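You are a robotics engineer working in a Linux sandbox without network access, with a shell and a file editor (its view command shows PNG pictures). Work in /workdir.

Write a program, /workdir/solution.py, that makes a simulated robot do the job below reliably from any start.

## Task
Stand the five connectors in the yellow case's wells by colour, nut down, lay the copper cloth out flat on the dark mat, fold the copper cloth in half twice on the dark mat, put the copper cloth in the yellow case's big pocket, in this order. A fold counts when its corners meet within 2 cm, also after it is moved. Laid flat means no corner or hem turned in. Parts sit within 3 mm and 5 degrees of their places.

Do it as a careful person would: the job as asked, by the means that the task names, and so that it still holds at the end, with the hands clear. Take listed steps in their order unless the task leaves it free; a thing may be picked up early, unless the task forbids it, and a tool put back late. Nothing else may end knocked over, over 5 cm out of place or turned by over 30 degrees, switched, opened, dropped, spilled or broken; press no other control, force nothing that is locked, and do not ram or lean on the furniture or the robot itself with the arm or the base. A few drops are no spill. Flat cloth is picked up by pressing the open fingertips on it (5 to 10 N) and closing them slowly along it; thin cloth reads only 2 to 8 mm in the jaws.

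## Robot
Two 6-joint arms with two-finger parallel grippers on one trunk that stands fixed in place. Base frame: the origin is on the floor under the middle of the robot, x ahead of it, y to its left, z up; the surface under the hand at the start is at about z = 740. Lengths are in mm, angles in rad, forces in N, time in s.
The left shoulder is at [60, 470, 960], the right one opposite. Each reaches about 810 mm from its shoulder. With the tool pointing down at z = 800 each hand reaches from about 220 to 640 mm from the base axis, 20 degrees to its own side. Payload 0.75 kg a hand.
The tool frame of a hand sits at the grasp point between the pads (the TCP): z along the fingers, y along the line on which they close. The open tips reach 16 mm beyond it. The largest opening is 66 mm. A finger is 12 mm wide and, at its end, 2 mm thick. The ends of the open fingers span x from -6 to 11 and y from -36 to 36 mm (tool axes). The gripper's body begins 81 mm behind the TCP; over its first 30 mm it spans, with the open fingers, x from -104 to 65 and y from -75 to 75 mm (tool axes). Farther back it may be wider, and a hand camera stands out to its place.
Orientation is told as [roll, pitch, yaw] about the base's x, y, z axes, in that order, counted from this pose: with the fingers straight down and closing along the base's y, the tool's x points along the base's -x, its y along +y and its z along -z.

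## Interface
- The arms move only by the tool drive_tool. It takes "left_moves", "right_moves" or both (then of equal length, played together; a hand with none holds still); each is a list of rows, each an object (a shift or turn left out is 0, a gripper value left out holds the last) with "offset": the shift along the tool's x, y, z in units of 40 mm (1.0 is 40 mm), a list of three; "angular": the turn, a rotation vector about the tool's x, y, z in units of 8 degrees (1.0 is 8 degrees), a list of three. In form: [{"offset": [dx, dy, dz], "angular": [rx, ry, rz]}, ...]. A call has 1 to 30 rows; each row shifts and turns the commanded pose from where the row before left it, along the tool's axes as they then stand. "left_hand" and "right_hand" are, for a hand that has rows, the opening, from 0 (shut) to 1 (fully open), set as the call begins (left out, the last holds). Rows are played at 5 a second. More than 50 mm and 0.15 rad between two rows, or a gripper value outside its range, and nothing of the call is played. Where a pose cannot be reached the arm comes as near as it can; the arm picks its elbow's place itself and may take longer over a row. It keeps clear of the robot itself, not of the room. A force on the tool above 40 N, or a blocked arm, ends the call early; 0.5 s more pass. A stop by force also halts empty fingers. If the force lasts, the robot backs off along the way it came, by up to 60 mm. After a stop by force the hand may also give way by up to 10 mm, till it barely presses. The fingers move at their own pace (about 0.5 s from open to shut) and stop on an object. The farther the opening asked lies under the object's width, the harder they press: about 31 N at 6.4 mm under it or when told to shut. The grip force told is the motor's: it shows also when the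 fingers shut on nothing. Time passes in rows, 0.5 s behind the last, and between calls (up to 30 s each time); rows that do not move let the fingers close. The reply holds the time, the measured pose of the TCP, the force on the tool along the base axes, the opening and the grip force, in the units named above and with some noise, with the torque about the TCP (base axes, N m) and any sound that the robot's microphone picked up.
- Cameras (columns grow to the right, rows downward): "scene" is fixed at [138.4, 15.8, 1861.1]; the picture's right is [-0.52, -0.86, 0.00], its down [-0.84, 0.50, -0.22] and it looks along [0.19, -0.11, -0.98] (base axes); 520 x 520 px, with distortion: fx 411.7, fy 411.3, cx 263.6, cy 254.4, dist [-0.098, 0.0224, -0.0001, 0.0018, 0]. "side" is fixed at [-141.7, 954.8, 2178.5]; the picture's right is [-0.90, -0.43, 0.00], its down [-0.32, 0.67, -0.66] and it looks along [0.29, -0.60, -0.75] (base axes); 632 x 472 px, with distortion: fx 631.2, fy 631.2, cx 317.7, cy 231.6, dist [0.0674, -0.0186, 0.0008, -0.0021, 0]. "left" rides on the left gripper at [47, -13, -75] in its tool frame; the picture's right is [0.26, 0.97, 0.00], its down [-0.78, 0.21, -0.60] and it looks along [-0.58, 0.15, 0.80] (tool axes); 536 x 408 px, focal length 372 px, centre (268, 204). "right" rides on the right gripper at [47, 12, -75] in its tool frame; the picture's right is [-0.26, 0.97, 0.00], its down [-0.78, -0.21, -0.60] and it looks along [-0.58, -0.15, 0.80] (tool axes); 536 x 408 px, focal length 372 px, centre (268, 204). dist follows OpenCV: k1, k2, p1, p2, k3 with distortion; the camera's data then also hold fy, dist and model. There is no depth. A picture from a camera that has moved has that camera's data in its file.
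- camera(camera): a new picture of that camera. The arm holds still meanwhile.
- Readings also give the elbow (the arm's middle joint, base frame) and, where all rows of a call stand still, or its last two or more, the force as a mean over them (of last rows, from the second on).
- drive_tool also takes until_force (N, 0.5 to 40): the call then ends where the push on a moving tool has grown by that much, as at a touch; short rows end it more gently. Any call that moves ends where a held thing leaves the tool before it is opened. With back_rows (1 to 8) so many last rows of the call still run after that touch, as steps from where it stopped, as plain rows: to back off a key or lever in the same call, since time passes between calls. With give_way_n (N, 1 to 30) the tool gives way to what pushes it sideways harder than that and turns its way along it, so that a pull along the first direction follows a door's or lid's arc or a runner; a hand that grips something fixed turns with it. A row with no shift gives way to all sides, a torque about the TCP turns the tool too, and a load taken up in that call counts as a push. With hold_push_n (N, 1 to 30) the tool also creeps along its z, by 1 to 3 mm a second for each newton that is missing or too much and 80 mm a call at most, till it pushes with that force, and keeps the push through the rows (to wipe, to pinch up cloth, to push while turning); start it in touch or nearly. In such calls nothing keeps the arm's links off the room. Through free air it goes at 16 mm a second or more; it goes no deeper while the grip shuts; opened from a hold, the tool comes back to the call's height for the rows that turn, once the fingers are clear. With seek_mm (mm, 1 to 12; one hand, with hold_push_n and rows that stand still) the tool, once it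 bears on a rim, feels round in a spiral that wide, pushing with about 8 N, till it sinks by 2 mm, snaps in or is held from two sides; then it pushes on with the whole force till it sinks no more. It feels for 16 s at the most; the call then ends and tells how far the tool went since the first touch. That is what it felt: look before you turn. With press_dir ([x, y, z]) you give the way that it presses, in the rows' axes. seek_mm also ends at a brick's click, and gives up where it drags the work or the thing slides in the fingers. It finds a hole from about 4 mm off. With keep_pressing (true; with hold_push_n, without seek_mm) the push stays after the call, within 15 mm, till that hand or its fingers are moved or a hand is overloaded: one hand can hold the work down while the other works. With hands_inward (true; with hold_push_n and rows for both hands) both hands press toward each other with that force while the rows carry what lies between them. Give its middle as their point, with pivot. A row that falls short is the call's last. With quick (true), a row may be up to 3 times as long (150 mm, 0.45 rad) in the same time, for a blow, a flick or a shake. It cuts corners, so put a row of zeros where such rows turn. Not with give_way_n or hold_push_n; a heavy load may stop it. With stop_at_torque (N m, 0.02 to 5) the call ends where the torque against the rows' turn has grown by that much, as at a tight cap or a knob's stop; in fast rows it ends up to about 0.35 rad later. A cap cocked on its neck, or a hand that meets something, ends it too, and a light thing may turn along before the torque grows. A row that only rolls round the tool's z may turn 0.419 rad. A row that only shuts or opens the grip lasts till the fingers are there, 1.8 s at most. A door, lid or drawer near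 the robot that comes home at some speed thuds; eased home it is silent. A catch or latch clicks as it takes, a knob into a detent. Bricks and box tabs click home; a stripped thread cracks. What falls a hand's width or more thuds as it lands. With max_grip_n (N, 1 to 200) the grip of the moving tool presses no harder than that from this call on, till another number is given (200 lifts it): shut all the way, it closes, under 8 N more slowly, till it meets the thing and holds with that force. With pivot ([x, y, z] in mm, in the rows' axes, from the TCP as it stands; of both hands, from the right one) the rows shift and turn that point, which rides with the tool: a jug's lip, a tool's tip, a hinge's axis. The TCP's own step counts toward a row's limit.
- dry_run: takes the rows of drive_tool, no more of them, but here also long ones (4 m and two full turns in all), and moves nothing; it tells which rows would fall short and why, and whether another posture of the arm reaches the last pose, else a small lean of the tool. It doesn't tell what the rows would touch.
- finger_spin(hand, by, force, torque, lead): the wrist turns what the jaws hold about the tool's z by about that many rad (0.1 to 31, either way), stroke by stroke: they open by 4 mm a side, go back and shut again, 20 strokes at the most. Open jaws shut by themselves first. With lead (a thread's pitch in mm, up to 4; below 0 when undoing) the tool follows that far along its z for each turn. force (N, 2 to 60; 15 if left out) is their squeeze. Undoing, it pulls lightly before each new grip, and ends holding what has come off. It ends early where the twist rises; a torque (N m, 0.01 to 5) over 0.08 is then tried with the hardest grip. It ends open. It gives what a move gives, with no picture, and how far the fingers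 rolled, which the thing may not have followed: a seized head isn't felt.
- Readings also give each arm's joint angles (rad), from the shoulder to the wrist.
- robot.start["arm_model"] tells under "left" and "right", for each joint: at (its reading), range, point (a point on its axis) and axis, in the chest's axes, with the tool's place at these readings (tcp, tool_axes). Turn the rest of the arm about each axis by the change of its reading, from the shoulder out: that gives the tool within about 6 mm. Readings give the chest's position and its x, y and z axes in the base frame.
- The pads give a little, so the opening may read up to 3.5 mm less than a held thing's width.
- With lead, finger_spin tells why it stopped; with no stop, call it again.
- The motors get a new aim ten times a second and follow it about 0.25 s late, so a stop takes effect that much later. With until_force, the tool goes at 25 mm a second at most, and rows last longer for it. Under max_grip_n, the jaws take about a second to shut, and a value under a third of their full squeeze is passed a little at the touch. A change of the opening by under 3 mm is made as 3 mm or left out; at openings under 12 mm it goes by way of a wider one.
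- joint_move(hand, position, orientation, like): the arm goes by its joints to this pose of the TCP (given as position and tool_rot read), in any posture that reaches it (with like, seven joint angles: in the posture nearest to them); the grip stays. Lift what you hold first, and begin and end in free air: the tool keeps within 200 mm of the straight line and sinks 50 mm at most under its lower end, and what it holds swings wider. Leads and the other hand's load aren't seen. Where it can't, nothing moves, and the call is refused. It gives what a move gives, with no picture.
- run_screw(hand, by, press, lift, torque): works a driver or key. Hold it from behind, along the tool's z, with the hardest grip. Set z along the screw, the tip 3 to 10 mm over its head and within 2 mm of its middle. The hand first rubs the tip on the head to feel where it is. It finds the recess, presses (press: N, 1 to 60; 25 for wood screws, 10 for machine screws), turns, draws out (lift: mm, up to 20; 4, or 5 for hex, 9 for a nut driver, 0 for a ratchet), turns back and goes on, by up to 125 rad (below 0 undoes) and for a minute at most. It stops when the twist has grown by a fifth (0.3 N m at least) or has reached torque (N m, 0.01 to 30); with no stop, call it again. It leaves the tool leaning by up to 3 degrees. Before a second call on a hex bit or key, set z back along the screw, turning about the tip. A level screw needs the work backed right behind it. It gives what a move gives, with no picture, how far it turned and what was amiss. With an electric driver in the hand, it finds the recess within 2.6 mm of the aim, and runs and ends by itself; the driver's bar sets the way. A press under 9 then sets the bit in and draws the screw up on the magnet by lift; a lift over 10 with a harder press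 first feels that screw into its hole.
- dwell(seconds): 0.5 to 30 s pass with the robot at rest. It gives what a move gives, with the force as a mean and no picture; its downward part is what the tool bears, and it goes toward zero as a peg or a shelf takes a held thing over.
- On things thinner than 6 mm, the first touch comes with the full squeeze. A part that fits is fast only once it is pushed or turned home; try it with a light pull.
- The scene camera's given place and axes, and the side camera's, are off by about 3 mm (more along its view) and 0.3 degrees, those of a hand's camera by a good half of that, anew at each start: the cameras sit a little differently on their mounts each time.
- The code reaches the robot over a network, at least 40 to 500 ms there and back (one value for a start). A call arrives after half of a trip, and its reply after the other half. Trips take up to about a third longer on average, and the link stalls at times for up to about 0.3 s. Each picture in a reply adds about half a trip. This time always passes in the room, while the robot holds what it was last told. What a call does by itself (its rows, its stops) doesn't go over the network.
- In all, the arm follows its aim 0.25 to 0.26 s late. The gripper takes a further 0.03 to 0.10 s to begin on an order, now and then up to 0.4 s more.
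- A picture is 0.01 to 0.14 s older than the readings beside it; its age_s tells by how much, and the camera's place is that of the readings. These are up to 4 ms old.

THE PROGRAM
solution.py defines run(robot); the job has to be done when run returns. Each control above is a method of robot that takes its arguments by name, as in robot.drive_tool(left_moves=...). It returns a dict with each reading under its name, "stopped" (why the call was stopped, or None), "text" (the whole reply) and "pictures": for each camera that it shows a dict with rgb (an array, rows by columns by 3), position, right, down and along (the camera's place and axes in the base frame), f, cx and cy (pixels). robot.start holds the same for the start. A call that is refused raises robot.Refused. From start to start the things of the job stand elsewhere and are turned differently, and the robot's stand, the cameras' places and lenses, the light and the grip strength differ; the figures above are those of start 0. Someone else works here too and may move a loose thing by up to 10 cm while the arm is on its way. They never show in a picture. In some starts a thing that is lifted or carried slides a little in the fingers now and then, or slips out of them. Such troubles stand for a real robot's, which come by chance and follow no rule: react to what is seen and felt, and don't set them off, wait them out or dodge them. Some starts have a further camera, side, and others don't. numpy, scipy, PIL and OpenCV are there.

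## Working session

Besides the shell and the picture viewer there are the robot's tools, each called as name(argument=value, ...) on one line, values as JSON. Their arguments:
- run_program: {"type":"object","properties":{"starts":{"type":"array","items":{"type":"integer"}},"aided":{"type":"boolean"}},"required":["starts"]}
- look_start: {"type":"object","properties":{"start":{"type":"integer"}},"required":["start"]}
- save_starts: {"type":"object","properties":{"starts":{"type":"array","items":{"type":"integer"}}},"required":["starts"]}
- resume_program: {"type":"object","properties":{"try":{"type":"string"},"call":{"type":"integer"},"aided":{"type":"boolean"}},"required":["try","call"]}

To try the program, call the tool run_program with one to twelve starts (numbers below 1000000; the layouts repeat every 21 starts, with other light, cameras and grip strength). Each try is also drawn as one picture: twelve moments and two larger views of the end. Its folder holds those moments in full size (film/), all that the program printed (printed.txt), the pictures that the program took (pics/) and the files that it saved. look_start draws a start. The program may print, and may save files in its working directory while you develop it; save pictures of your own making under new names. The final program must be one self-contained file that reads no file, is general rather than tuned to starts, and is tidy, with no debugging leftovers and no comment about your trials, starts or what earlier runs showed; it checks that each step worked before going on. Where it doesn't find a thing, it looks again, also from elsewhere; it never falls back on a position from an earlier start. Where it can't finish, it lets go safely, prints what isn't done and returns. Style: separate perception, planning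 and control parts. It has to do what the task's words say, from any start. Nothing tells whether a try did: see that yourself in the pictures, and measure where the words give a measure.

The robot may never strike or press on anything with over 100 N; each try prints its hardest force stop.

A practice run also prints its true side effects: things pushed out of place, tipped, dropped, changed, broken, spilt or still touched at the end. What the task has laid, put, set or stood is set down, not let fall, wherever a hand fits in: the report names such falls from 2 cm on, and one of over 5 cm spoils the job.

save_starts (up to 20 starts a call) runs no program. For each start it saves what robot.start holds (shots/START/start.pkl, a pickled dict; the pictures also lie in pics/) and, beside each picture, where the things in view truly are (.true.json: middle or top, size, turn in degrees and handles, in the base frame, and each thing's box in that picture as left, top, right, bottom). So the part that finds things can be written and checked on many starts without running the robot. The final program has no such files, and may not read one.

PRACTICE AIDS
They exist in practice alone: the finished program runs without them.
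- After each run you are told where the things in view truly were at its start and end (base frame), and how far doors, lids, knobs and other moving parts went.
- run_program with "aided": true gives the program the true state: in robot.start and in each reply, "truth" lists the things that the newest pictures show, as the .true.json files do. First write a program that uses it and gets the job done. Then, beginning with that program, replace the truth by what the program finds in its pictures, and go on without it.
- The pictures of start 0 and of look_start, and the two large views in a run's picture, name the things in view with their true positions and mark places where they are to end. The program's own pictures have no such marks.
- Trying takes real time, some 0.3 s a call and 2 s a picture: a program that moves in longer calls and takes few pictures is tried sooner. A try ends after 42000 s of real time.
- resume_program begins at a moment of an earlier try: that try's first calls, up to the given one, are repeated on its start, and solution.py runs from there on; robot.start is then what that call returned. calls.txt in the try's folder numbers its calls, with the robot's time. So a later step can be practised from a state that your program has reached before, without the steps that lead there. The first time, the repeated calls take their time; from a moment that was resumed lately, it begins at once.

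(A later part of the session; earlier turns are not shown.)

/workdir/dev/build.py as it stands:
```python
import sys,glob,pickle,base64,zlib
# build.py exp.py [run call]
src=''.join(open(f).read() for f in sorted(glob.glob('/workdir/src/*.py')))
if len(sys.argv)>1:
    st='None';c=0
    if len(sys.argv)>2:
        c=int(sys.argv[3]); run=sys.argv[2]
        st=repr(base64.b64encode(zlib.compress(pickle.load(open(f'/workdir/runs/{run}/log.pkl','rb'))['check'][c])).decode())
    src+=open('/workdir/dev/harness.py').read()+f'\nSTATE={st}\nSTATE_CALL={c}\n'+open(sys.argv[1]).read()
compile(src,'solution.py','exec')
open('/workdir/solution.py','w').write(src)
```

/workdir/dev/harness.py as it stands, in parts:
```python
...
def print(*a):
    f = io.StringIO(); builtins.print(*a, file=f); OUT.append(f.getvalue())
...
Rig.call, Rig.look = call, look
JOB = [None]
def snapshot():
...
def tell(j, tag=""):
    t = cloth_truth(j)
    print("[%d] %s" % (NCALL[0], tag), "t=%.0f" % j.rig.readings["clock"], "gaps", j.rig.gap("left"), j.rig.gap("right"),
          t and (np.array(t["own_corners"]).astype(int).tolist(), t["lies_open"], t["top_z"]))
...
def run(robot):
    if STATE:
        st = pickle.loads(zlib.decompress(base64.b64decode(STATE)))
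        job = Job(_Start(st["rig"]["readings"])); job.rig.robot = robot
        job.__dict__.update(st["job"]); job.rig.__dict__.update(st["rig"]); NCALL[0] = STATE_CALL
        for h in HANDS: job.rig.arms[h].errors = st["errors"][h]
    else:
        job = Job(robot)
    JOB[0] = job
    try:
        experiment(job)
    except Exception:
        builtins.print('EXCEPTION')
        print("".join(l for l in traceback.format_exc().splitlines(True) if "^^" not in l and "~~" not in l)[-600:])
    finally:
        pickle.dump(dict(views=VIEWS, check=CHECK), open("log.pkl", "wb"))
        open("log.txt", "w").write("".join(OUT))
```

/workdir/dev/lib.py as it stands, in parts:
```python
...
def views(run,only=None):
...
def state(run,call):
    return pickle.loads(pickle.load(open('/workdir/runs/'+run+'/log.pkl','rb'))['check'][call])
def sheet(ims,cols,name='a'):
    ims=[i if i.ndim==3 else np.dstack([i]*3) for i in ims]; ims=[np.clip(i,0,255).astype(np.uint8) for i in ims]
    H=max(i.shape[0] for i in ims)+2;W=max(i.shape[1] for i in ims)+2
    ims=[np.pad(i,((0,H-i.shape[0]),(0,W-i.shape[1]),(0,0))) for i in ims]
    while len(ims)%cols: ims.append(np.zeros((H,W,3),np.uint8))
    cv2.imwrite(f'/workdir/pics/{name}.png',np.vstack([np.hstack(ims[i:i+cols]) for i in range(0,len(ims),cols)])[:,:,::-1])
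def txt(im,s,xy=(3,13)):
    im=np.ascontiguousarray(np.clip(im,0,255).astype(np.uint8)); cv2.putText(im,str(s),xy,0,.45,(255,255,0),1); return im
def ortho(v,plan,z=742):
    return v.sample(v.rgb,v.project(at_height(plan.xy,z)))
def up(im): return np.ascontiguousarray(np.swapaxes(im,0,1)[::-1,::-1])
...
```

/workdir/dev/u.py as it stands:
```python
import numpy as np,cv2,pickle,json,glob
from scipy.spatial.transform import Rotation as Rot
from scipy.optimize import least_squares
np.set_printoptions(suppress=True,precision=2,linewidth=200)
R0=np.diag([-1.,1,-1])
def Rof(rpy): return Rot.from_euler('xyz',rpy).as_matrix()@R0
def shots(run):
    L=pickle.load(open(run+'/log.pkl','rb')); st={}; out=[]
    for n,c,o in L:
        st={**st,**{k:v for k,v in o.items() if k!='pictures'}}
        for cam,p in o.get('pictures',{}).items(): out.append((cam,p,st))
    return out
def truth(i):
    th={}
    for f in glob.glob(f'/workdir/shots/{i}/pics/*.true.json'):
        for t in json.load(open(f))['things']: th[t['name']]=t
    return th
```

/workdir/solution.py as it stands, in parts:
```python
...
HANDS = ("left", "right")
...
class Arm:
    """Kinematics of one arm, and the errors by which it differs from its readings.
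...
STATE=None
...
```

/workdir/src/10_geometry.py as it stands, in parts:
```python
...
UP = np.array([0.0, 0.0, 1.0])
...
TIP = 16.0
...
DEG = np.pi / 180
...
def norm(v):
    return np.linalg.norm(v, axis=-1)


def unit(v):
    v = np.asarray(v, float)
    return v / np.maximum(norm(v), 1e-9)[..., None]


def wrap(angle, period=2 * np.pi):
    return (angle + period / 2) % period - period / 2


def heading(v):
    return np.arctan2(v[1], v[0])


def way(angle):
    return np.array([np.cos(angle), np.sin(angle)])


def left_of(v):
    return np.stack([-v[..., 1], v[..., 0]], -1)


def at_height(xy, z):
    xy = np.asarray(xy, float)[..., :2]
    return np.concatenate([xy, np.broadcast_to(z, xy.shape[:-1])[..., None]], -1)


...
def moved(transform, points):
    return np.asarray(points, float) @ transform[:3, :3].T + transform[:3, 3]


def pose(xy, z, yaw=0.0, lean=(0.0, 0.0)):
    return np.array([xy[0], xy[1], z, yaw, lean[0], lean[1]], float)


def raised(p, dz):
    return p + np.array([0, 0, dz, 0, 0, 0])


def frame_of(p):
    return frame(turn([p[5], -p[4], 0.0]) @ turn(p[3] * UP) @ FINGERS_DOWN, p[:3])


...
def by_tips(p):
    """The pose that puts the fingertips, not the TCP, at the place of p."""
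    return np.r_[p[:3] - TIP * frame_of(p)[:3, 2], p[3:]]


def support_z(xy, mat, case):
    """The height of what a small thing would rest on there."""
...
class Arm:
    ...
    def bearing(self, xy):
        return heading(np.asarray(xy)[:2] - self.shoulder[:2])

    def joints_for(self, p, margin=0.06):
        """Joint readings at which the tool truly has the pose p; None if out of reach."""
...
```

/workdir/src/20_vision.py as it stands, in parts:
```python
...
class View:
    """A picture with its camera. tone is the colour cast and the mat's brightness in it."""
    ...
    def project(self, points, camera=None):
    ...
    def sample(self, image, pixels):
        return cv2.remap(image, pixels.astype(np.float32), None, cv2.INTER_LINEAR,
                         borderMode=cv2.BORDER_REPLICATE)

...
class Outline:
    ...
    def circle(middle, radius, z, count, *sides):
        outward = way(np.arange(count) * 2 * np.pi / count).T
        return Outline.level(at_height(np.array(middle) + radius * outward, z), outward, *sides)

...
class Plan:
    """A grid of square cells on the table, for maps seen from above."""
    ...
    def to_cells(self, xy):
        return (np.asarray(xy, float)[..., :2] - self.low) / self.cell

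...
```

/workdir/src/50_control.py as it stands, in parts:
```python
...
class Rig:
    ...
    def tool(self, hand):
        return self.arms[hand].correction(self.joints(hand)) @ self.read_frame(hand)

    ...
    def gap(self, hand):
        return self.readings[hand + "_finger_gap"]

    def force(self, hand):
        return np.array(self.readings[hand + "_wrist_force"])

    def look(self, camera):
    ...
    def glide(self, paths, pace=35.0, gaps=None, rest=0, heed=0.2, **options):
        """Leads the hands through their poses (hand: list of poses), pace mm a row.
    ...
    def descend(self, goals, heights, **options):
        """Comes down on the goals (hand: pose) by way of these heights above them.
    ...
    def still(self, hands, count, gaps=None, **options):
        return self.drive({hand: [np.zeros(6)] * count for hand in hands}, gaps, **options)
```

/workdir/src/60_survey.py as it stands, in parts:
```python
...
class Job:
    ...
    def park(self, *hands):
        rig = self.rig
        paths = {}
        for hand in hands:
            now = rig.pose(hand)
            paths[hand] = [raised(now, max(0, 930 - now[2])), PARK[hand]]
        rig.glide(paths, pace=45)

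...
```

View /workdir/pics/a.png

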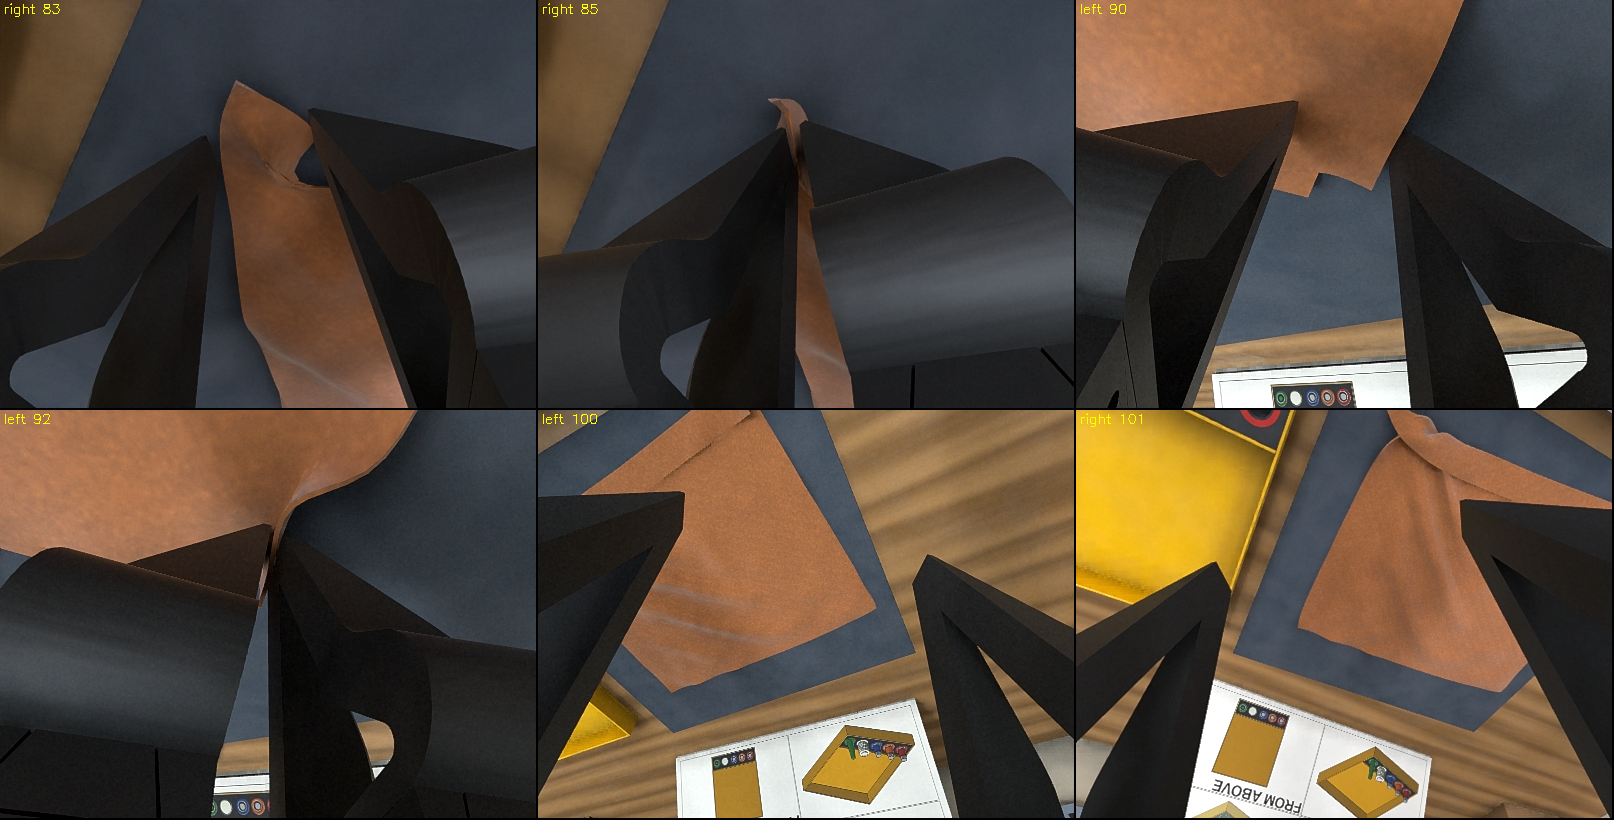

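```bash
cd /workdir/dev; python3 - <<'E'
import re
s=open('harness.py').read()
s=s.replace('''    if STATE:
        st = pickle.loads(zlib.decompress(base64.b64decode(STATE)))
''','''    if STATES:
        sts = [(k, pickle.loads(zlib.decompress(base64.b64decode(v)))) for k, v in STATES.items()]
        key, st = min(sts, key=lambda s: abs(s[1]["rig"]["readings"]["clock"] - robot.start["clock"]) + 50 * np.abs(np.subtract(s[1]["rig"]["readings"]["left_joint angles"], robot.start["left_joint angles"])).sum())
        STATE_CALL = key[1]; FROM[0] = key; print("resumed", key, st["rig"]["readings"]["clock"], robot.start["clock"])
''').replace("JOB = [None]","JOB = [None]; FROM = [None]")
open('harness.py','w').write(s)
open('build.py','w').write('''import sys,glob,pickle,base64,zlib
# build.py a.py,b.py [run call]...
src=''.join(open(f).read() for f in sorted(glob.glob('/workdir/src/*.py')))
if len(sys.argv)>1:
    st={}
    for run,c in zip(sys.argv[2::2],sys.argv[3::2]):
        st[run,int(c)]=base64.b64encode(zlib.compress(pickle.load(open(f'/workdir/runs/{run}/log.pkl','rb'))['check'][int(c)])).decode()
    src+=open('/workdir/dev/harness.py').read()+f'\\nSTATES={st!r}\\n'+''.join(open(f).read() for f in sys.argv[1].split(','))
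compile(src,'solution.py','exec')
open('/workdir/solution.py','w').write(src)
''')
E
cat > t14.py <<'E'
from lib import *
for r,c in (('008_start1',103),('008_start2',112),('008_start6',108)):
    st=state(r,c); print(r,st['job'],st['rig'].keys(), st['rig']['tones'])
rd=st['rig']['readings']; A={h:Arm(rd['arm_model'][h],np.array(rd['chest position'])) for h in HANDS}
print(A['left'].span,A['left'].hand_length,A['left'].shoulder)
for i in range(21):
    s=pickle.load(open(f'/workdir/shots/{i}/start.pkl','rb')) if os.path.exists(f'/workdir/shots/{i}/start.pkl') else None
    if s: t=truth(i); print(i,s['chest position'],t['yellow case']['centre'][:2],t['copper cloth']['centre'],t['leaflet']['centre'],t['leaflet'].get('yaw'))
print([k for k in t]); print(t['leaflet'])
E
python3 t14.py; tail -3 ../runs/008_start1/calls.txt | cut -c1-200
```

```text
008_start1 {'mat': array([429.36, -29.1 ,   0.  ]), 'case': array([ 434.87, -373.84,    0.  ])} dict_keys(['readings', 'tones', 'scene_twist']) {'scene': (np.float64(-0.0009654983878135681), np.float64(-0.0047930702567100525), np.float32(70.4618)), 'left': (np.float64(-0.03325023502111435), np.float64(-0.028267763555049896), np.float32(71.13751)), 'right': (np.float64(-0.007663153111934662), np.float64(-0.03445377200841904), np.float32(69.539276))}
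008_start2 {'mat': array([432.26, -29.69,   0.  ]), 'case': array([ 438.12, -374.6 ,    0.  ])} dict_keys(['readings', 'tones', 'scene_twist']) {'scene': (np.float64(-0.04360236972570419), np.float64(-0.029318712651729584), np.float32(63.773952)), 'left': (np.float64(-0.019350312650203705), np.float64(-0.02133025974035263), np.float32(65.14987)), 'right': (np.float64(-0.05046262592077255), np.float64(-0.049123190343379974), np.float32(64.9234))}
008_start6 {'mat': array([429.66, -31.02,   0.  ]), 'case': array([ 434.41, -375.81,    0.  ])} dict_keys(['readings', 'tones', 'scene_twist']) {'scene': (np.float64(-0.023787401616573334), np.float64(-0.014218233525753021), np.float32(68.33437)), 'left': (np.float64(0.04392538219690323), np.float64(0.06695757061243057), np.float32(70.12877)), 'right': (np.float64(0.001994706690311432), np.float64(0.024712659418582916), np.float32(70.65082))}
605.8201244777957 199.66284080920016 [ 60.  469.9 959.9]
0 [0.1, 0.0, 959.9] [435.0, -375.0] [429.0, 304.0, 762.0] [777.0, 18.0, 873.0] -97.0
101 203.2 s camera
102 206.7 s drive_tool
103 206.9 s cameraTraceback (most recent call last):
  File "/workdir/dev/t14.py", line 8, in <module>
    if s: t=truth(i); print(i,s['chest position'],t['yellow case']['centre'][:2],t['copper cloth']['centre'],t['leaflet']['centre'],t['leaflet'].get('yaw'))
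                                                                                                             ~^^^^^^^^^^^
KeyError: 'leaflet'
```

```bash
cd /workdir/dev; cat > t14.py <<'E'
from lib import *
for i in range(21):
    s=pickle.load(open(f'/workdir/shots/{i}/start.pkl','rb')); t=truth(i); l=t.get('leaflet',{})
    print(i,s['chest position'],t['yellow case']['centre'][:2],t['copper cloth']['centre'],l.get('centre'),l.get('yaw'),l.get('size'), 'side' in s['pictures'], np.round(s['pictures']['scene']['position']))
print([k for k in truth(0)]); print(truth(0)['leaflet'])
ims=[]; pl=Plan((150,-700),(900,750),3)
for i in (0,5,7,9):
    s=pickle.load(open(f'/workdir/shots/{i}/start.pkl','rb')); ims.append(txt(up(ortho(View(s['pictures']['scene']),pl)*1.5),i))
sheet(ims,2)
E
python3 t14.py
```

```text
0 [0.1, 0.0, 959.9] [435.0, -375.0] [429.0, 304.0, 762.0] [777.0, 18.0, 873.0] -97.0 [420.0, 193.0, 265.0] True [ 138.   16. 1861.]
1 [0.0, -0.1, 959.9] [435.0, -375.0] [443.0, 336.0, 757.0] None None None True [  74. -144. 1844.]
2 [-0.1, -0.0, 959.9] [435.0, -375.0] [402.0, 297.0, 759.0] [789.0, 22.0, 873.0] -94.0 [420.0, 193.0, 265.0] True [   3.    6. 1810.]
3 [-0.0, -0.0, 960.1] [485.0, -425.0] [471.0, 295.0, 761.0] None None None True [ 573.  -18. 1858.]
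4 [0.1, -0.1, 959.9] [485.0, -375.0] [451.0, 274.0, 759.0] None None None True [ 505. -179. 1862.]
5 [-0.0, -0.0, 959.9] [435.0, -375.0] [439.0, 307.0, 761.0] [751.0, -135.0, 873.0] -89.0 [420.0, 193.0, 265.0] True [ 109.  134. 1807.]
6 [-0.0, -0.1, 959.9] [435.0, -375.0] [365.0, 285.0, 761.0] None None None True [ 217.   40. 1888.]
7 [-0.1, 0.0, 959.9] [485.0, -425.0] [446.0, 298.0, 762.0] None None None True [  20.  -82. 1808.]
8 [-0.1, 0.2, 959.9] [435.0, -375.0] [384.0, 288.0, 761.0] None None None True [ 161.   -4. 1845.]
9 [0.0, 0.2, 959.9] [435.0, -375.0] [467.0, 310.0, 759.0] None None None True [ -25. -427. 2226.]
10 [-0.0, -0.0, 960.0] [435.0, -375.0] [457.0, 287.0, 759.0] None None None True [ 198.   96. 1867.]
11 [-0.0, 0.1, 960.0] [435.0, -375.0] [482.0, 247.0, 759.0] None None None True [ -29. -135. 2196.]
12 [0.2, 0.0, 960.0] [485.0, -375.0] [393.0, 267.0, 758.0] None None None True [ 268.  204. 1826.]
13 [0.0, -0.0, 960.1] [435.0, -375.0] [429.0, 324.0, 758.0] None None None True [  17. -292. 1843.]
14 [0.2, -0.1, 960.1] [435.0, -425.0] [427.0, 291.0, 763.0] None None None True [  28.  160. 2150.]
15 [0.0, 0.1, 960.0] [435.0, -375.0] [465.0, 301.0, 760.0] None None None True [  33. -565. 2140.]
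16 [0.0, -0.1, 959.9] [485.0, -425.0] [434.0, 265.0, 760.0] None None None True [ 276. -486. 1834.]
17 [-0.0, 0.1, 959.8] [435.0, -425.0] [446.0, 259.0, 759.0] None None None True [  31.  180. 2135.]
18 [0.0, 0.1, 960.0] [435.0, -325.0] [376.0, 340.0, 760.0] [772.0, -65.0, 873.0] -89.0 [420.0, 193.0, 265.0] True [ 162.   53. 1871.]
19 [0.1, 0.0, 959.9] [435.0, -375.0] [353.0, 261.0, 761.0] None None None True [  75.   91. 2204.]
20 [-0.1, -0.0, 959.9] [435.0, -375.0] [410.0, 294.0, 760.0] None None None True [  52. -207. 1844.]
['red attenuator', 'orange attenuator', 'blue attenuator', 'white finned load', 'green stub aerial', 'copper cloth', 'dark mat', "yellow case's big pocket", 'yellow case', 'leaflet']
{'name': 'leaflet', 'centre': [777.0, 18.0, 873.0], 'size': [420.0, 193.0, 265.0], 'yaw': -97.0, 'tilt': 0, 'foot_top_z': [740.0, 1005.0], 'box': [3, 279, 366, 408]}
```

View /workdir/pics/a.png

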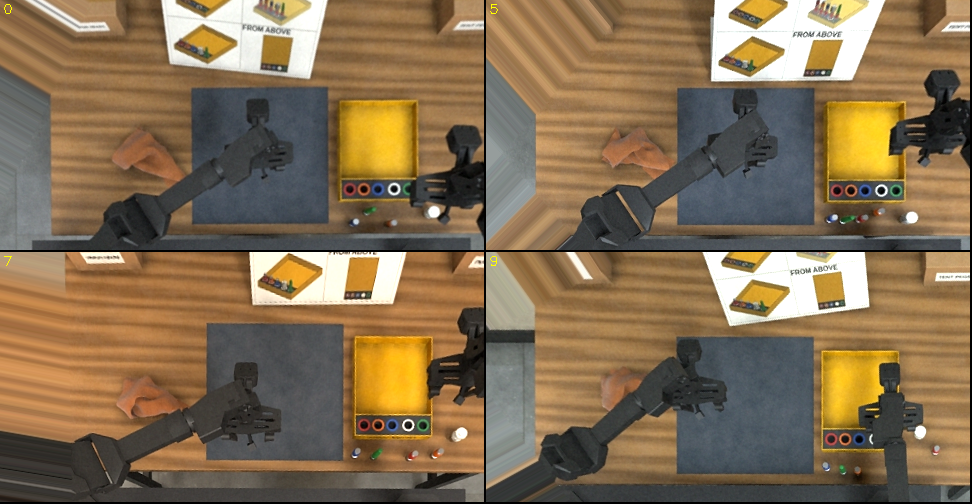

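```bash
cd /workdir/dev; cat > c2.py <<'E'
TABLE=Plan((150,-620),(760,600),1.5)
def mask_of(v):
    f=v.chroma[...,0]-.45*v.chroma[...,1]
    m=(v.sample(f,v.project(at_height(TABLE.xy,743)))>.16).astype(np.uint8)
    m=cv2.morphologyEx(m,cv2.MORPH_OPEN,np.ones((3,3)))
    n,lab,st,_=cv2.connectedComponentsWithStats(m); return lab==1+st[1:,4].argmax()
def bis(m,c):
    p=TABLE.xy[m]; p=p[norm(p-c)<35]; return unit(p.mean(0)-c)
def surface(job,xy): return support_z(xy,job.mat,job.case)
def corners(job):
    T={t['name']:t for t in job.rig.readings['truth']}
    return np.array(T['copper cloth']['own_corners'])[:,:2]+job.mat[:2]-np.array(T['dark mat'].get('centre',T['dark mat'].get('top')))[:2]
def tip_pose(arm,xy,z,yaw,lean=(0,0),line=None,most=1.2,spare=12):
    out=way(arm.bearing(xy))
    if line is not None: out=way(line)*(1 if way(line)@out>=0 else -1)
    for k in np.arange(0,most,0.03):
        p=by_tips(pose(xy,z,yaw,np.array(lean)+out*k))
        wrist=p[:3]-arm.hand_length*frame_of(p)[:3,2]-arm.errors[6:9]
        if norm(wrist-arm.shoulder)<arm.span-spare and arm.joints_for(p) is not None: return p
    print('UNREACHABLE',xy,z,yaw/DEG,lean); return None
def tips(job,hand): return moved(job.rig.tool(hand),TIP*UP)
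def down(job,hand): return (job.rig.tool(hand)[:3,:3].T@-UP).tolist()
def pinch(job,hand,xy,closing,gap=28,push=7,pic=True,grip=25,z=None):
    rig=job.rig; A=rig.arms[hand]; b=A.bearing(xy); yaw=b+wrap(closing+np.pi/2-b,np.pi)
    g=tip_pose(A,xy,surface(job,xy) if z is None else z,yaw,line=yaw)
    now=rig.pose(hand)
    rig.glide({hand:[(now+raised(g,200))/2,raised(g,60)]},gaps={hand:gap},pace=45)
    rig.descend({hand:g},[35,20,9])
    rig.still([hand],6,hold_push_n=push,press_dir=down(job,hand)); off=(rig.pose(hand)-g)[:3]
    if pic: rig.look(hand)
    rig.still([hand],8,gaps={hand:0},hold_push_n=push,max_grip_n=grip,press_dir=down(job,hand))
    print('pinch',hand,'yaw %.0f lean %.0f'%(yaw/DEG,norm(g[4:])/DEG),off,(rig.pose(hand)-g)[:3],'gap',rig.gap(hand),rig.readings[hand+'_grip_force'])
    if pic: rig.look(hand)
    return g
def show(job,tag):
    job.park(*HANDS); v=job.rig.look('scene'); tell(job,tag); return v
def peek(job,tag,*cams):
    for c in cams: job.rig.look(c)
    job.rig.look('scene'); tell(job,tag)
def arc(job,starts,ends,yaws,peak,leans,zend):
    """starts/ends: hand->xy"""
    rig=job.rig; P={}
    for h in starts:
        a,b=starts[h],ends[h]; P[h]=[]
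        for s,u in ((.04,.2),(.25,.72),(.5,1),(.75,.75),(.92,.3),(1,0)):
            P[h].append(tip_pose(rig.arms[h],a+(b-a)*s,742+u*peak+(zend-742)*s,yaws[h],np.array(leans[h])*s))
    return P
E
cat > e8.py <<'E'
def experiment(job):
    rig=job.rig; show(job,'start'); C=corners(job); m=job.mat[:2]
    far=C[np.argsort(C[:,0])[2:]]; l,r=far[np.argsort(-far[:,1])]
    u=unit(r-l); n=left_of(u)  # n points far
    P={'left':l+18*u-18*n,'right':r-18*u-18*n}
    G={h:pinch(job,h,P[h],heading(n)) for h in HANDS}
    yaws={'left':-np.pi/2,'right':np.pi/2}; yc=m[1]+15; w=284; near=m[0]-190+32
    def st(x,z,lean=0): return {h:tip_pose(rig.arms[h],(x,yc+s*w/2),z,yaws[h],(lean,0)) for h,s in(('left',1),('right',-1))}
    S=[{h:raised(G[h],50) for h in HANDS},st(near+200,950),st(near+290,742+335)]
    rig.glide({h:[s[h] for s in S] for h in HANDS},pace=22,rest=4); peek(job,'hung',*HANDS)
    S=[st(near+270,742+260),st(near+45,742+60,.4),st(near,742+14,.6)]
    rig.glide({h:[s[h] for s in S] for h in HANDS},pace=20,rest=1); peek(job,'down',*HANDS)
    rig.still(HANDS,3,gaps={h:26 for h in HANDS}); peek(job,'open',*HANDS)
    S=[st(near-45,742+22,.6),st(near-70,742+80,.3)]
    rig.glide({h:[s[h] for s in S] for h in HANDS},pace=12,rest=1,gaps={h:26 for h in HANDS}); peek(job,'away',*HANDS)
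    show(job,'end')
E
python3 build.py c2.py,e8.py 008_start1 103 008_start2 112 008_start6 108
```

```text
(no output)
```

resume_program(try="008_start1", call=103, aided=true)

```text
start 1: the program ran to its end; ended at 263 s after 36 calls; force stops 0; side effects: none; picture: runs/012_start1/film.png
truly, at the start (base frame, mm): red attenuator middle [255.0, -479.0, 768.0], turned -88.0 degrees; orange attenuator middle [253.0, -360.0, 768.0], turned -36.0 degrees; blue attenuator middle [227.0, -282.0, 768.0], turned -95.0 degrees; white finned load middle [350.0, -569.0, 769.0], turned 108.0 degrees; green stub aerial middle [292.0, -560.0, 780.0], turned -145.0 degrees; copper cloth middle [443.0, 336.0, 757.0], its own corners [[533.0, 379.0, 741.0], [437.0, 352.0, 741.0], [334.0, 273.0, 741.0], [510.0, 322.0, 741.0]], 21% lying open; dark mat top [430.0, -30.0, 742.0], turned -90.0 degrees; yellow case's big pocket top [465.0, -375.0, 744.0], turned -90.0 degrees; yellow case middle [435.0, -375.0, 757.0], turned -90.0 degrees
truly, at the end (base frame, mm): red attenuator middle [255.0, -479.0, 768.0], turned -88.0 degrees; orange attenuator middle [253.0, -360.0, 768.0], turned -36.0 degrees; blue attenuator middle [227.0, -282.0, 768.0], turned -95.0 degrees; white finned load middle [350.0, -569.0, 769.0], turned 108.0 degrees; green stub aerial middle [292.0, -560.0, 780.0], turned -145.0 degrees; copper cloth middle [395.0, -23.0, 745.0], its own corners [[539.0, 151.0, 743.0], [550.0, -172.0, 749.0], [280.0, -193.0, 744.0], [282.0, 118.0, 755.0]], 85% lying open; dark mat top [430.0, -30.0, 742.0], turned -90.0 degrees; yellow case's big pocket top [465.0, -375.0, 744.0], turned -90.0 degrees
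```

resume_program(try="008_start2", call=112, aided=true)

```text
start 2: the program ran to its end; ended at 213 s after 2 calls; force stops 0; side effects: none; picture: runs/013_start2/film.png
truly, at the start (base frame, mm): red attenuator middle [251.0, -373.0, 768.0], turned -73.0 degrees; orange attenuator middle [253.0, -451.0, 768.0], turned -97.0 degrees; blue attenuator middle [244.0, -270.0, 768.0], turned -95.0 degrees; white finned load middle [333.0, -562.0, 769.0], turned 32.0 degrees; green stub aerial middle [237.0, -318.0, 780.0], turned 74.0 degrees; copper cloth middle [402.0, 297.0, 759.0], its own corners [[458.0, 384.0, 741.0], [398.0, 311.0, 741.0], [334.0, 197.0, 741.0], [466.0, 361.0, 741.0]], 23% lying open; dark mat top [430.0, -30.0, 742.0], turned -90.0 degrees; yellow case's big pocket top [465.0, -375.0, 744.0], turned -90.0 degrees; yellow case middle [435.0, -375.0, 757.0], turned -90.0 degrees; leaflet middle [789.0, 22.0, 873.0], turned -94.0 degrees
truly, at the end (base frame, mm): red attenuator middle [251.0, -373.0, 768.0], turned -73.0 degrees; orange attenuator middle [253.0, -451.0, 768.0], turned -97.0 degrees; blue attenuator middle [244.0, -270.0, 768.0], turned -95.0 degrees; white finned load middle [333.0, -562.0, 769.0], turned 32.0 degrees; green stub aerial middle [237.0, -318.0, 780.0], turned 74.0 degrees; copper cloth middle [401.0, -42.0, 746.0], its own corners [[262.0, 130.0, 756.0], [579.0, 90.0, 746.0], [526.0, -219.0, 743.0], [269.0, -153.0, 746.0]], 88% lying open; dark mat top [430.0, -30.0, 742.0], turned -90.0 degrees; yellow case's big pocket top [465.0, -375.0, 744.0], turned -90.0 degrees
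EXCEPTION
```

```bash
cd /workdir/runs; ls -t | head -3; cat $(ls -t | head -2 | sed 's,$,/log.txt,')
```

```text
013_start2
012_start1
011_start3
resumed ('008_start2', 112) 211.9 212.0
[114] start t=213 gaps 65.5 66.1 ([[262, 130, 756], [579, 90, 746], [526, -219, 743], [269, -153, 746]], 0.88, 772.0)
UNREACHABLE [560.47  75.62] 742.0 -99.73272503297521 (0, 0)
Traceback (most recent call last):
  File "solution.py", line 1278, in run
    experiment(job)
  File "solution.py", line 1339, in experiment
    G={h:pinch(job,h,P[h],heading(n)) for h in HANDS}
  File "solution.py", line 1313, in pinch
    rig.glide({hand:[(now+raised(g,200))/2,raised(g,60)]},gaps={hand:gap},pace=45)
  File "solution.py", line 114, in raised
    return p + np.array([0, 0, dz, 0, 0, 0])
TypeError: unsupported operand type(s) for +: 'NoneType' and 'int'

resumed ('008_start1', 103) 206.7 206.9
[105] start t=208 gaps 66.0 66.0 ([[538, 150, 743], [549, -171, 749], [278, -192, 744], [281, 118, 755]], 0.85, 766.0)
pinch left yaw -88 lean 0 [-0.01  1.63  3.15] [ 2.02 -0.26  3.07] gap 0.0 15.3
pinch right yaw 92 lean 0 [-0.51  0.58  1.09] [1.84 1.39 1.09] gap 0.0 1.5
  [122] stopped: stopped in row 5 (right hand): the held thing left the tool; the commanded pose is now the measured one
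  [122] text: ['stopped in row 5 (right hand): the held thing left the tool; the commanded pose is now the measured one']
[125] hung t=244 gaps 0.0 0.0 ([[539, 151, 743], [550, -172, 749], [280, -193, 744], [282, 118, 755]], 0.85, 766.0)
  [126] text: ["left hand out of reach, approached as far as the arm can: row 30 (row 30: the arm would meet the robot's body; short by 9.0 mm and 0.035 rad)", "right hand out of reach, approached as far as the arm can: row 30 (row 30: the arm would meet the robot's body; short by 10.0 mm and 0.035 rad)"]
[129] down t=252 gaps 0.0 0.0 ([[539, 151, 743], [550, -172, 749], [280, -193, 744], [282, 118, 755]], 0.85, 766.0)
[133] open t=254 gaps 26.0 26.0 ([[539, 151, 743], [550, -172, 749], [280, -193, 744], [282, 118, 755]], 0.85, 766.0)
  [134] text: ["left hand out of reach, approached as far as the arm can: row 1 (row 1: the arm would meet the robot's body; short by 11.0 mm and 0.017 rad)", "right hand out of reach, approached as far as the arm can: row 1 (row 1: the arm would meet the robot's body; short by 12.0 mm and 0.017 rad)"]
[137] away t=257 gaps 26.0 26.0 ([[539, 151, 743], [550, -172, 749], [280, -193, 744], [282, 118, 755]], 0.85, 766.0)
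[139] end t=263 gaps 26.0 26.0 ([[539, 151, 743], [550, -172, 749], [280, -193, 744], [282, 118, 755]], 0.85, 766.0)
```

```bash
cd /workdir/dev; cat > t13.py <<'E'
from lib import *
run,lo,hi=sys.argv[1],int(sys.argv[2]),int(sys.argv[3]); cols=int(sys.argv[4]) if len(sys.argv)>4 else 3
V=views(run,lambda d:lo<=d['call']<=hi); pl=Plan((200,-330),(700,330),1.25); ims=[]
for v in V:
    if v.camera=='scene':
        im=np.clip(ortho(v,pl)*1.5,0,255).astype(np.uint8)
        t=[t for t in v.info['truth'] or [] if 'cloth' in t['name']]
        for c in (t[0]['own_corners'] if t else []): cv2.circle(im,tuple(np.rint(pl.to_cells(c)).astype(int)),3,(0,255,0),1)
        im=up(im)
    else: im=v.rgb*1.3
    ims.append(txt(cv2.resize(np.clip(im,0,255).astype(np.uint8),None,fx=.75,fy=.75,interpolation=cv2.INTER_AREA),'%s %d'%(v.camera,v.call)))
sheet(ims,cols)
E
python3 t13.py 012_start1 104 122 3; sed -n 100,125p ../runs/012_start1/calls.txt; cat ../runs/012_start1/printed.txt | head
```

```text
100 202.9 s camera
101 203.2 s camera
102 206.7 s drive_tool
103 206.9 s camera
104 208.1 s drive_tool
105 208.3 s camera
106 212.9 s drive_tool
107 214.5 s drive_tool
108 215.8 s drive_tool
109 217.2 s drive_tool
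110 219.2 s drive_tool
111 219.4 s camera
112 222.7 s drive_tool
113 222.8 s camera
114 227.4 s drive_tool
115 229.2 s drive_tool
116 230.5 s drive_tool
117 232.2 s drive_tool
118 234.1 s drive_tool
119 234.3 s camera
120 241.5 s drive_tool
121 241.8 s camera
122 244.1 s drive_tool
123 244.3 s camera
124 244.7 s camera
125 245.0 s camera
```

View /workdir/pics/a.png

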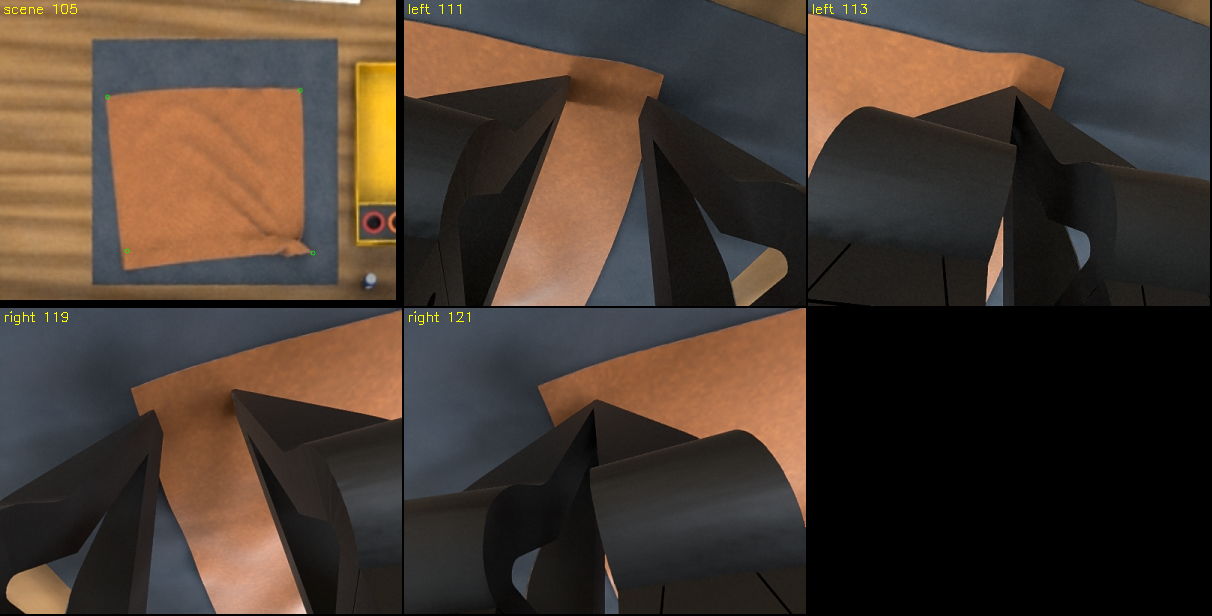

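```bash
cd /workdir/dev; cat > e9.py <<'E'
def trial(job,hand,xy,closing,gap,push,grip,tilt=0,pd=False,rows=8):
    rig=job.rig; A=rig.arms[hand]; b=A.bearing(xy); yaw=b+wrap(closing+np.pi/2-b,np.pi)
    g=tip_pose(A,xy,742,yaw,line=yaw,lean=way(yaw+np.pi/2)*tilt*DEG)
    rig.glide({hand:[raised(g,50)]},gaps={hand:gap},pace=45,max_grip_n=200)
    rig.descend({hand:g},[22,9]); o=dict(press_dir=down(job,hand)) if pd else {}
    rig.still([hand],6,hold_push_n=push,**o); p=rig.pose(hand); f=rig.force(hand); t=rig.readings['clock']
    rig.still([hand],rows,gaps={hand:0},hold_push_n=push,max_grip_n=grip,**o); g1=rig.gap(hand); gf=rig.readings[hand+'_grip_force']; t=rig.readings['clock']-t; p2=rig.pose(hand)
    rig.glide({hand:[raised(g,25)]},pace=10); rig.look(hand)
    print('[%d]'%NCALL[0],hand,'rel %.0f gap %d push %d grip %d pd %d'%((yaw-b)/DEG,gap,push,grip,pd),'| dz %.1f %.1f tilt %.1f fz %.1f t %.1f'%(p[2]-g[2],p2[2]-g[2],p[4:]@way(yaw+np.pi/2)/DEG,f[2],t),'| GAP',g1,gf,rig.gap(hand))
    rig.glide({hand:[raised(g,4)]},pace=10); rig.still([hand],2,gaps={hand:min(66,gap+10)}); rig.glide({hand:[raised(g,50)]})
def experiment(job):
    rig=job.rig
    T=[(28,7,25,0,False),(28,7,25,90,False),(50,7,25,0,False),(50,7,25,90,False),(28,10,25,0,False),(28,7,7,0,False),(28,4,25,0,False),(28,7,25,0,True),(20,7,25,0,False),(28,7,200,0,False)]
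    spots={'left':[(x,y) for y in (90,25) for x in (480,410,340)],'right':[(x,y) for y in (-120,-50) for x in (490,420,350)]}
    for h,part in (('left',T[:5]),('right',T[5:])):
        rig.glide({h:[pose(spots[h][0],950,rig.arms[h].bearing(spots[h][0]))]},pace=45)
        for xy,(gap,push,grip,rel,pd) in zip(spots[h],part):
            trial(job,h,np.array(xy,float),rig.arms[h].bearing(xy)+np.pi/2+rel*DEG,gap,push,grip,pd=pd)
        job.park(h)
    show(job,'end')
E
python3 build.py c2.py,e9.py 008_start1 103
```

```text
(no output)
```

resume_program(try="008_start1", call=103, aided=true)

```text
start 1: the program ran to its end; ended at 261 s after 31 calls; force stops 0; side effects: none; picture: runs/014_start1/film.png
truly, at the start (base frame, mm): red attenuator middle [255.0, -479.0, 768.0], turned -88.0 degrees; orange attenuator middle [253.0, -360.0, 768.0], turned -36.0 degrees; blue attenuator middle [227.0, -282.0, 768.0], turned -95.0 degrees; white finned load middle [350.0, -569.0, 769.0], turned 108.0 degrees; green stub aerial middle [292.0, -560.0, 780.0], turned -145.0 degrees; copper cloth middle [443.0, 336.0, 757.0], its own corners [[533.0, 379.0, 741.0], [437.0, 352.0, 741.0], [334.0, 273.0, 741.0], [510.0, 322.0, 741.0]], 21% lying open; dark mat top [430.0, -30.0, 742.0], turned -90.0 degrees; yellow case's big pocket top [465.0, -375.0, 744.0], turned -90.0 degrees; yellow case middle [435.0, -375.0, 757.0], turned -90.0 degrees
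truly, at the end (base frame, mm): red attenuator middle [255.0, -479.0, 768.0], turned -88.0 degrees; orange attenuator middle [253.0, -360.0, 768.0], turned -36.0 degrees; blue attenuator middle [227.0, -282.0, 768.0], turned -95.0 degrees; white finned load middle [350.0, -569.0, 769.0], turned 108.0 degrees; green stub aerial middle [292.0, -560.0, 780.0], turned -145.0 degrees; copper cloth middle [394.0, -22.0, 745.0], its own corners [[534.0, 149.0, 743.0], [549.0, -171.0, 749.0], [281.0, -191.0, 744.0], [290.0, 120.0, 754.0]], 84% lying open; dark mat top [430.0, -30.0, 742.0], turned -90.0 degrees; yellow case's big pocket top [465.0, -375.0, 744.0], turned -90.0 degrees
EXCEPTION
```

```bash
cd /workdir/runs; R=$(ls -t | head -1); echo $R; cat $R/log.txt; cd ../dev; python3 t13.py $R 104 400 4
```

```text
014_start1
resumed ('008_start1', 103) 206.7 206.9
[111] left rel 0 gap 28 push 7 grip 25 pd 0 | dz 2.6 2.8 tilt 0.0 fz 10.6 t 3.1 | GAP 0.0 16.8 0.0
[121] left rel -90 gap 28 push 7 grip 25 pd 0 | dz 3.0 2.9 tilt 0.7 fz 12.0 t 3.5 | GAP 0.0 15.8 0.0
  [122] stopped: stopped in row 1 (left hand): the held thing left the tool; the commanded pose is now the measured one
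  [122] text: ['stopped in row 1 (left hand): the held thing left the tool; the commanded pose is now the measured one']
[131] left rel 0 gap 50 push 7 grip 25 pd 0 | dz 2.7 2.7 tilt 0.1 fz 11.9 t 3.9 | GAP 0.0 14.2 0.0
UNREACHABLE [480.  25.] 742 -136.6490587932045 [ 0. -0.]
Traceback (most recent call last):
  File "solution.py", line 1278, in run
    experiment(job)
  File "solution.py", line 1351, in experiment
    trial(job,h,np.array(xy,float),rig.arms[h].bearing(xy)+np.pi/2+rel*DEG,gap,push,grip,pd=pd)
  File "solution.py", line 1337, in trial
    rig.glide({hand:[raised(g,50)]},gaps={hand:gap},pace=45,max_grip_n=200)
  File "solution.py", line 114, in raised
    return p + np.array([0, 0, dz, 0, 0, 0])
TypeError: unsupported operand type(s) for +: 'NoneType' and 'int'
```

View /workdir/pics/a.png

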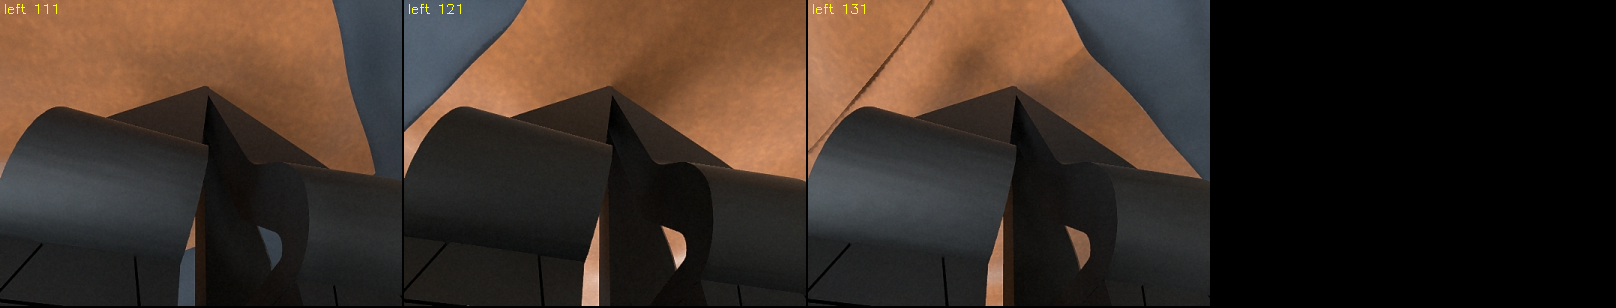

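```bash
cd /workdir/dev; cat > e9.py <<'E'
def trial(job,xys,gaps,push,grip,steps=1,rows=6):
    rig=job.rig; G={h:pose(xys[h],742+TIP,rig.arms[h].bearing(xys[h])) for h in HANDS}
    rig.glide({h:[raised(G[h],22),raised(G[h],9)] for h in HANDS},gaps=gaps,pace=15,max_grip_n=200)
    rig.still(HANDS,5,hold_push_n=push); f=[rig.force(h)[2] for h in HANDS]; t=rig.readings['clock']; dz=[rig.pose(h)[2]-G[h][2] for h in HANDS]
    for k in range(steps):
        rig.still(HANDS,rows if k==steps-1 else 1,gaps={h:gaps[h]*(1-(k+1)/steps) for h in HANDS},hold_push_n=push,max_grip_n=grip)
    print('[%d]'%NCALL[0],'gaps',list(gaps.values()),'push %d grip %d steps %d'%(push,grip,steps),'dz',np.array(dz),'fz',np.array(f),'t %.1f'%(rig.readings['clock']-t),'| GAP',[(rig.gap(h),rig.readings[h+'_grip_force']) for h in HANDS])
    for h in HANDS: rig.look(h)
    rig.still(HANDS,2,gaps=gaps,max_grip_n=200); rig.glide({h:[raised(G[h],22)] for h in HANDS})
def experiment(job):
    rig=job.rig
    spots={'left':[(x,y) for y in (115,70) for x in (450,395,340)],'right':[(x,y) for y in (-135,-100) for x in (490,420,350)]}
    rig.glide({h:[pose(spots[h][0],950,rig.arms[h].bearing(spots[h][0])),pose(spots[h][0],820,rig.arms[h].bearing(spots[h][0]))] for h in HANDS},pace=45)
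    T=[((66,30),7,7,1),((66,30),7,25,1),((30,66),7,25,5),((66,30),13,25,1),((30,66),3,7,1),((66,30),13,200,1)]
    for k,(gaps,push,grip,steps) in enumerate(T):
        trial(job,{h:np.array(spots[h][k],float) for h in HANDS},dict(zip(HANDS,gaps)),push,grip,steps)
    show(job,'end')
E
python3 build.py c2.py,e9.py 008_start1 103
```

```text
(no output)
```

resume_program(try="008_start1", call=103, aided=true)

```text
start 1: the program ran to its end; ended at 297 s after 49 calls; force stops 0; side effects: none; picture: runs/015_start1/film.png
truly, at the start (base frame, mm): red attenuator middle [255.0, -479.0, 768.0], turned -88.0 degrees; orange attenuator middle [253.0, -360.0, 768.0], turned -36.0 degrees; blue attenuator middle [227.0, -282.0, 768.0], turned -95.0 degrees; white finned load middle [350.0, -569.0, 769.0], turned 108.0 degrees; green stub aerial middle [292.0, -560.0, 780.0], turned -145.0 degrees; copper cloth middle [443.0, 336.0, 757.0], its own corners [[533.0, 379.0, 741.0], [437.0, 352.0, 741.0], [334.0, 273.0, 741.0], [510.0, 322.0, 741.0]], 21% lying open; dark mat top [430.0, -30.0, 742.0], turned -90.0 degrees; yellow case's big pocket top [465.0, -375.0, 744.0], turned -90.0 degrees; yellow case middle [435.0, -375.0, 757.0], turned -90.0 degrees
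truly, at the end (base frame, mm): red attenuator middle [255.0, -479.0, 768.0], turned -88.0 degrees; orange attenuator middle [253.0, -360.0, 768.0], turned -36.0 degrees; blue attenuator middle [227.0, -282.0, 768.0], turned -95.0 degrees; white finned load middle [350.0, -569.0, 769.0], turned 108.0 degrees; green stub aerial middle [292.0, -560.0, 780.0], turned -145.0 degrees; copper cloth middle [355.0, -13.0, 754.0], its own corners [[366.0, 142.0, 743.0], [436.0, -109.0, 743.0], [321.0, -197.0, 751.0], [297.0, 106.0, 745.0]], 38% lying open; dark mat top [430.0, -30.0, 742.0], turned -90.0 degrees; yellow case's big pocket top [465.0, -375.0, 744.0], turned -90.0 degrees; yellow case middle [435.0, -375.0, 757.0], turned -90.0 degrees
```

```bash
cd /workdir/runs; R=$(ls -t | head -1); echo $R; cat $R/log.txt; cd ../dev; python3 t13.py $R 104 400 4
```

```text
015_start1
resumed ('008_start1', 103) 206.7 206.9
[107] gaps [66, 30] push 7 grip 7 steps 1 dz [3.33 0.66] fz [ 9.5 10.8] t 6.7 | GAP [(0.0, 22.0), (0.0, 0.3)]
[114] gaps [66, 30] push 7 grip 25 steps 1 dz [3.05 1.2 ] fz [ 7.9 11.3] t 3.9 | GAP [(1.8, 33.6), (1.6, 32.8)]
[125] gaps [30, 66] push 7 grip 25 steps 5 dz [3.58 0.67] fz [11.8 14. ] t 12.3 | GAP [(0.0, 5.9), (2.2, 33.1)]
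[132] gaps [66, 30] push 13 grip 25 steps 1 dz [2.7  3.97] fz [16.1 12.4] t 4.1 | GAP [(1.8, 33.0), (1.8, 32.8)]
[139] gaps [30, 66] push 3 grip 7 steps 1 dz [2.71 1.63] fz [3.9 5. ] t 6.2 | GAP [(2.0, 13.8), (0.0, 9.4)]
[146] gaps [66, 30] push 13 grip 200 steps 1 dz [ 3.86 -0.86] fz [17.4 19.6] t 3.4 | GAP [(10.4, 29.5), (0.0, 25.9)]
[152] end t=296 gaps 66.0 30.0 ([[366, 142, 743], [436, -109, 743], [321, -197, 751], [297, 106, 745]], 0.38, 791.0)
```

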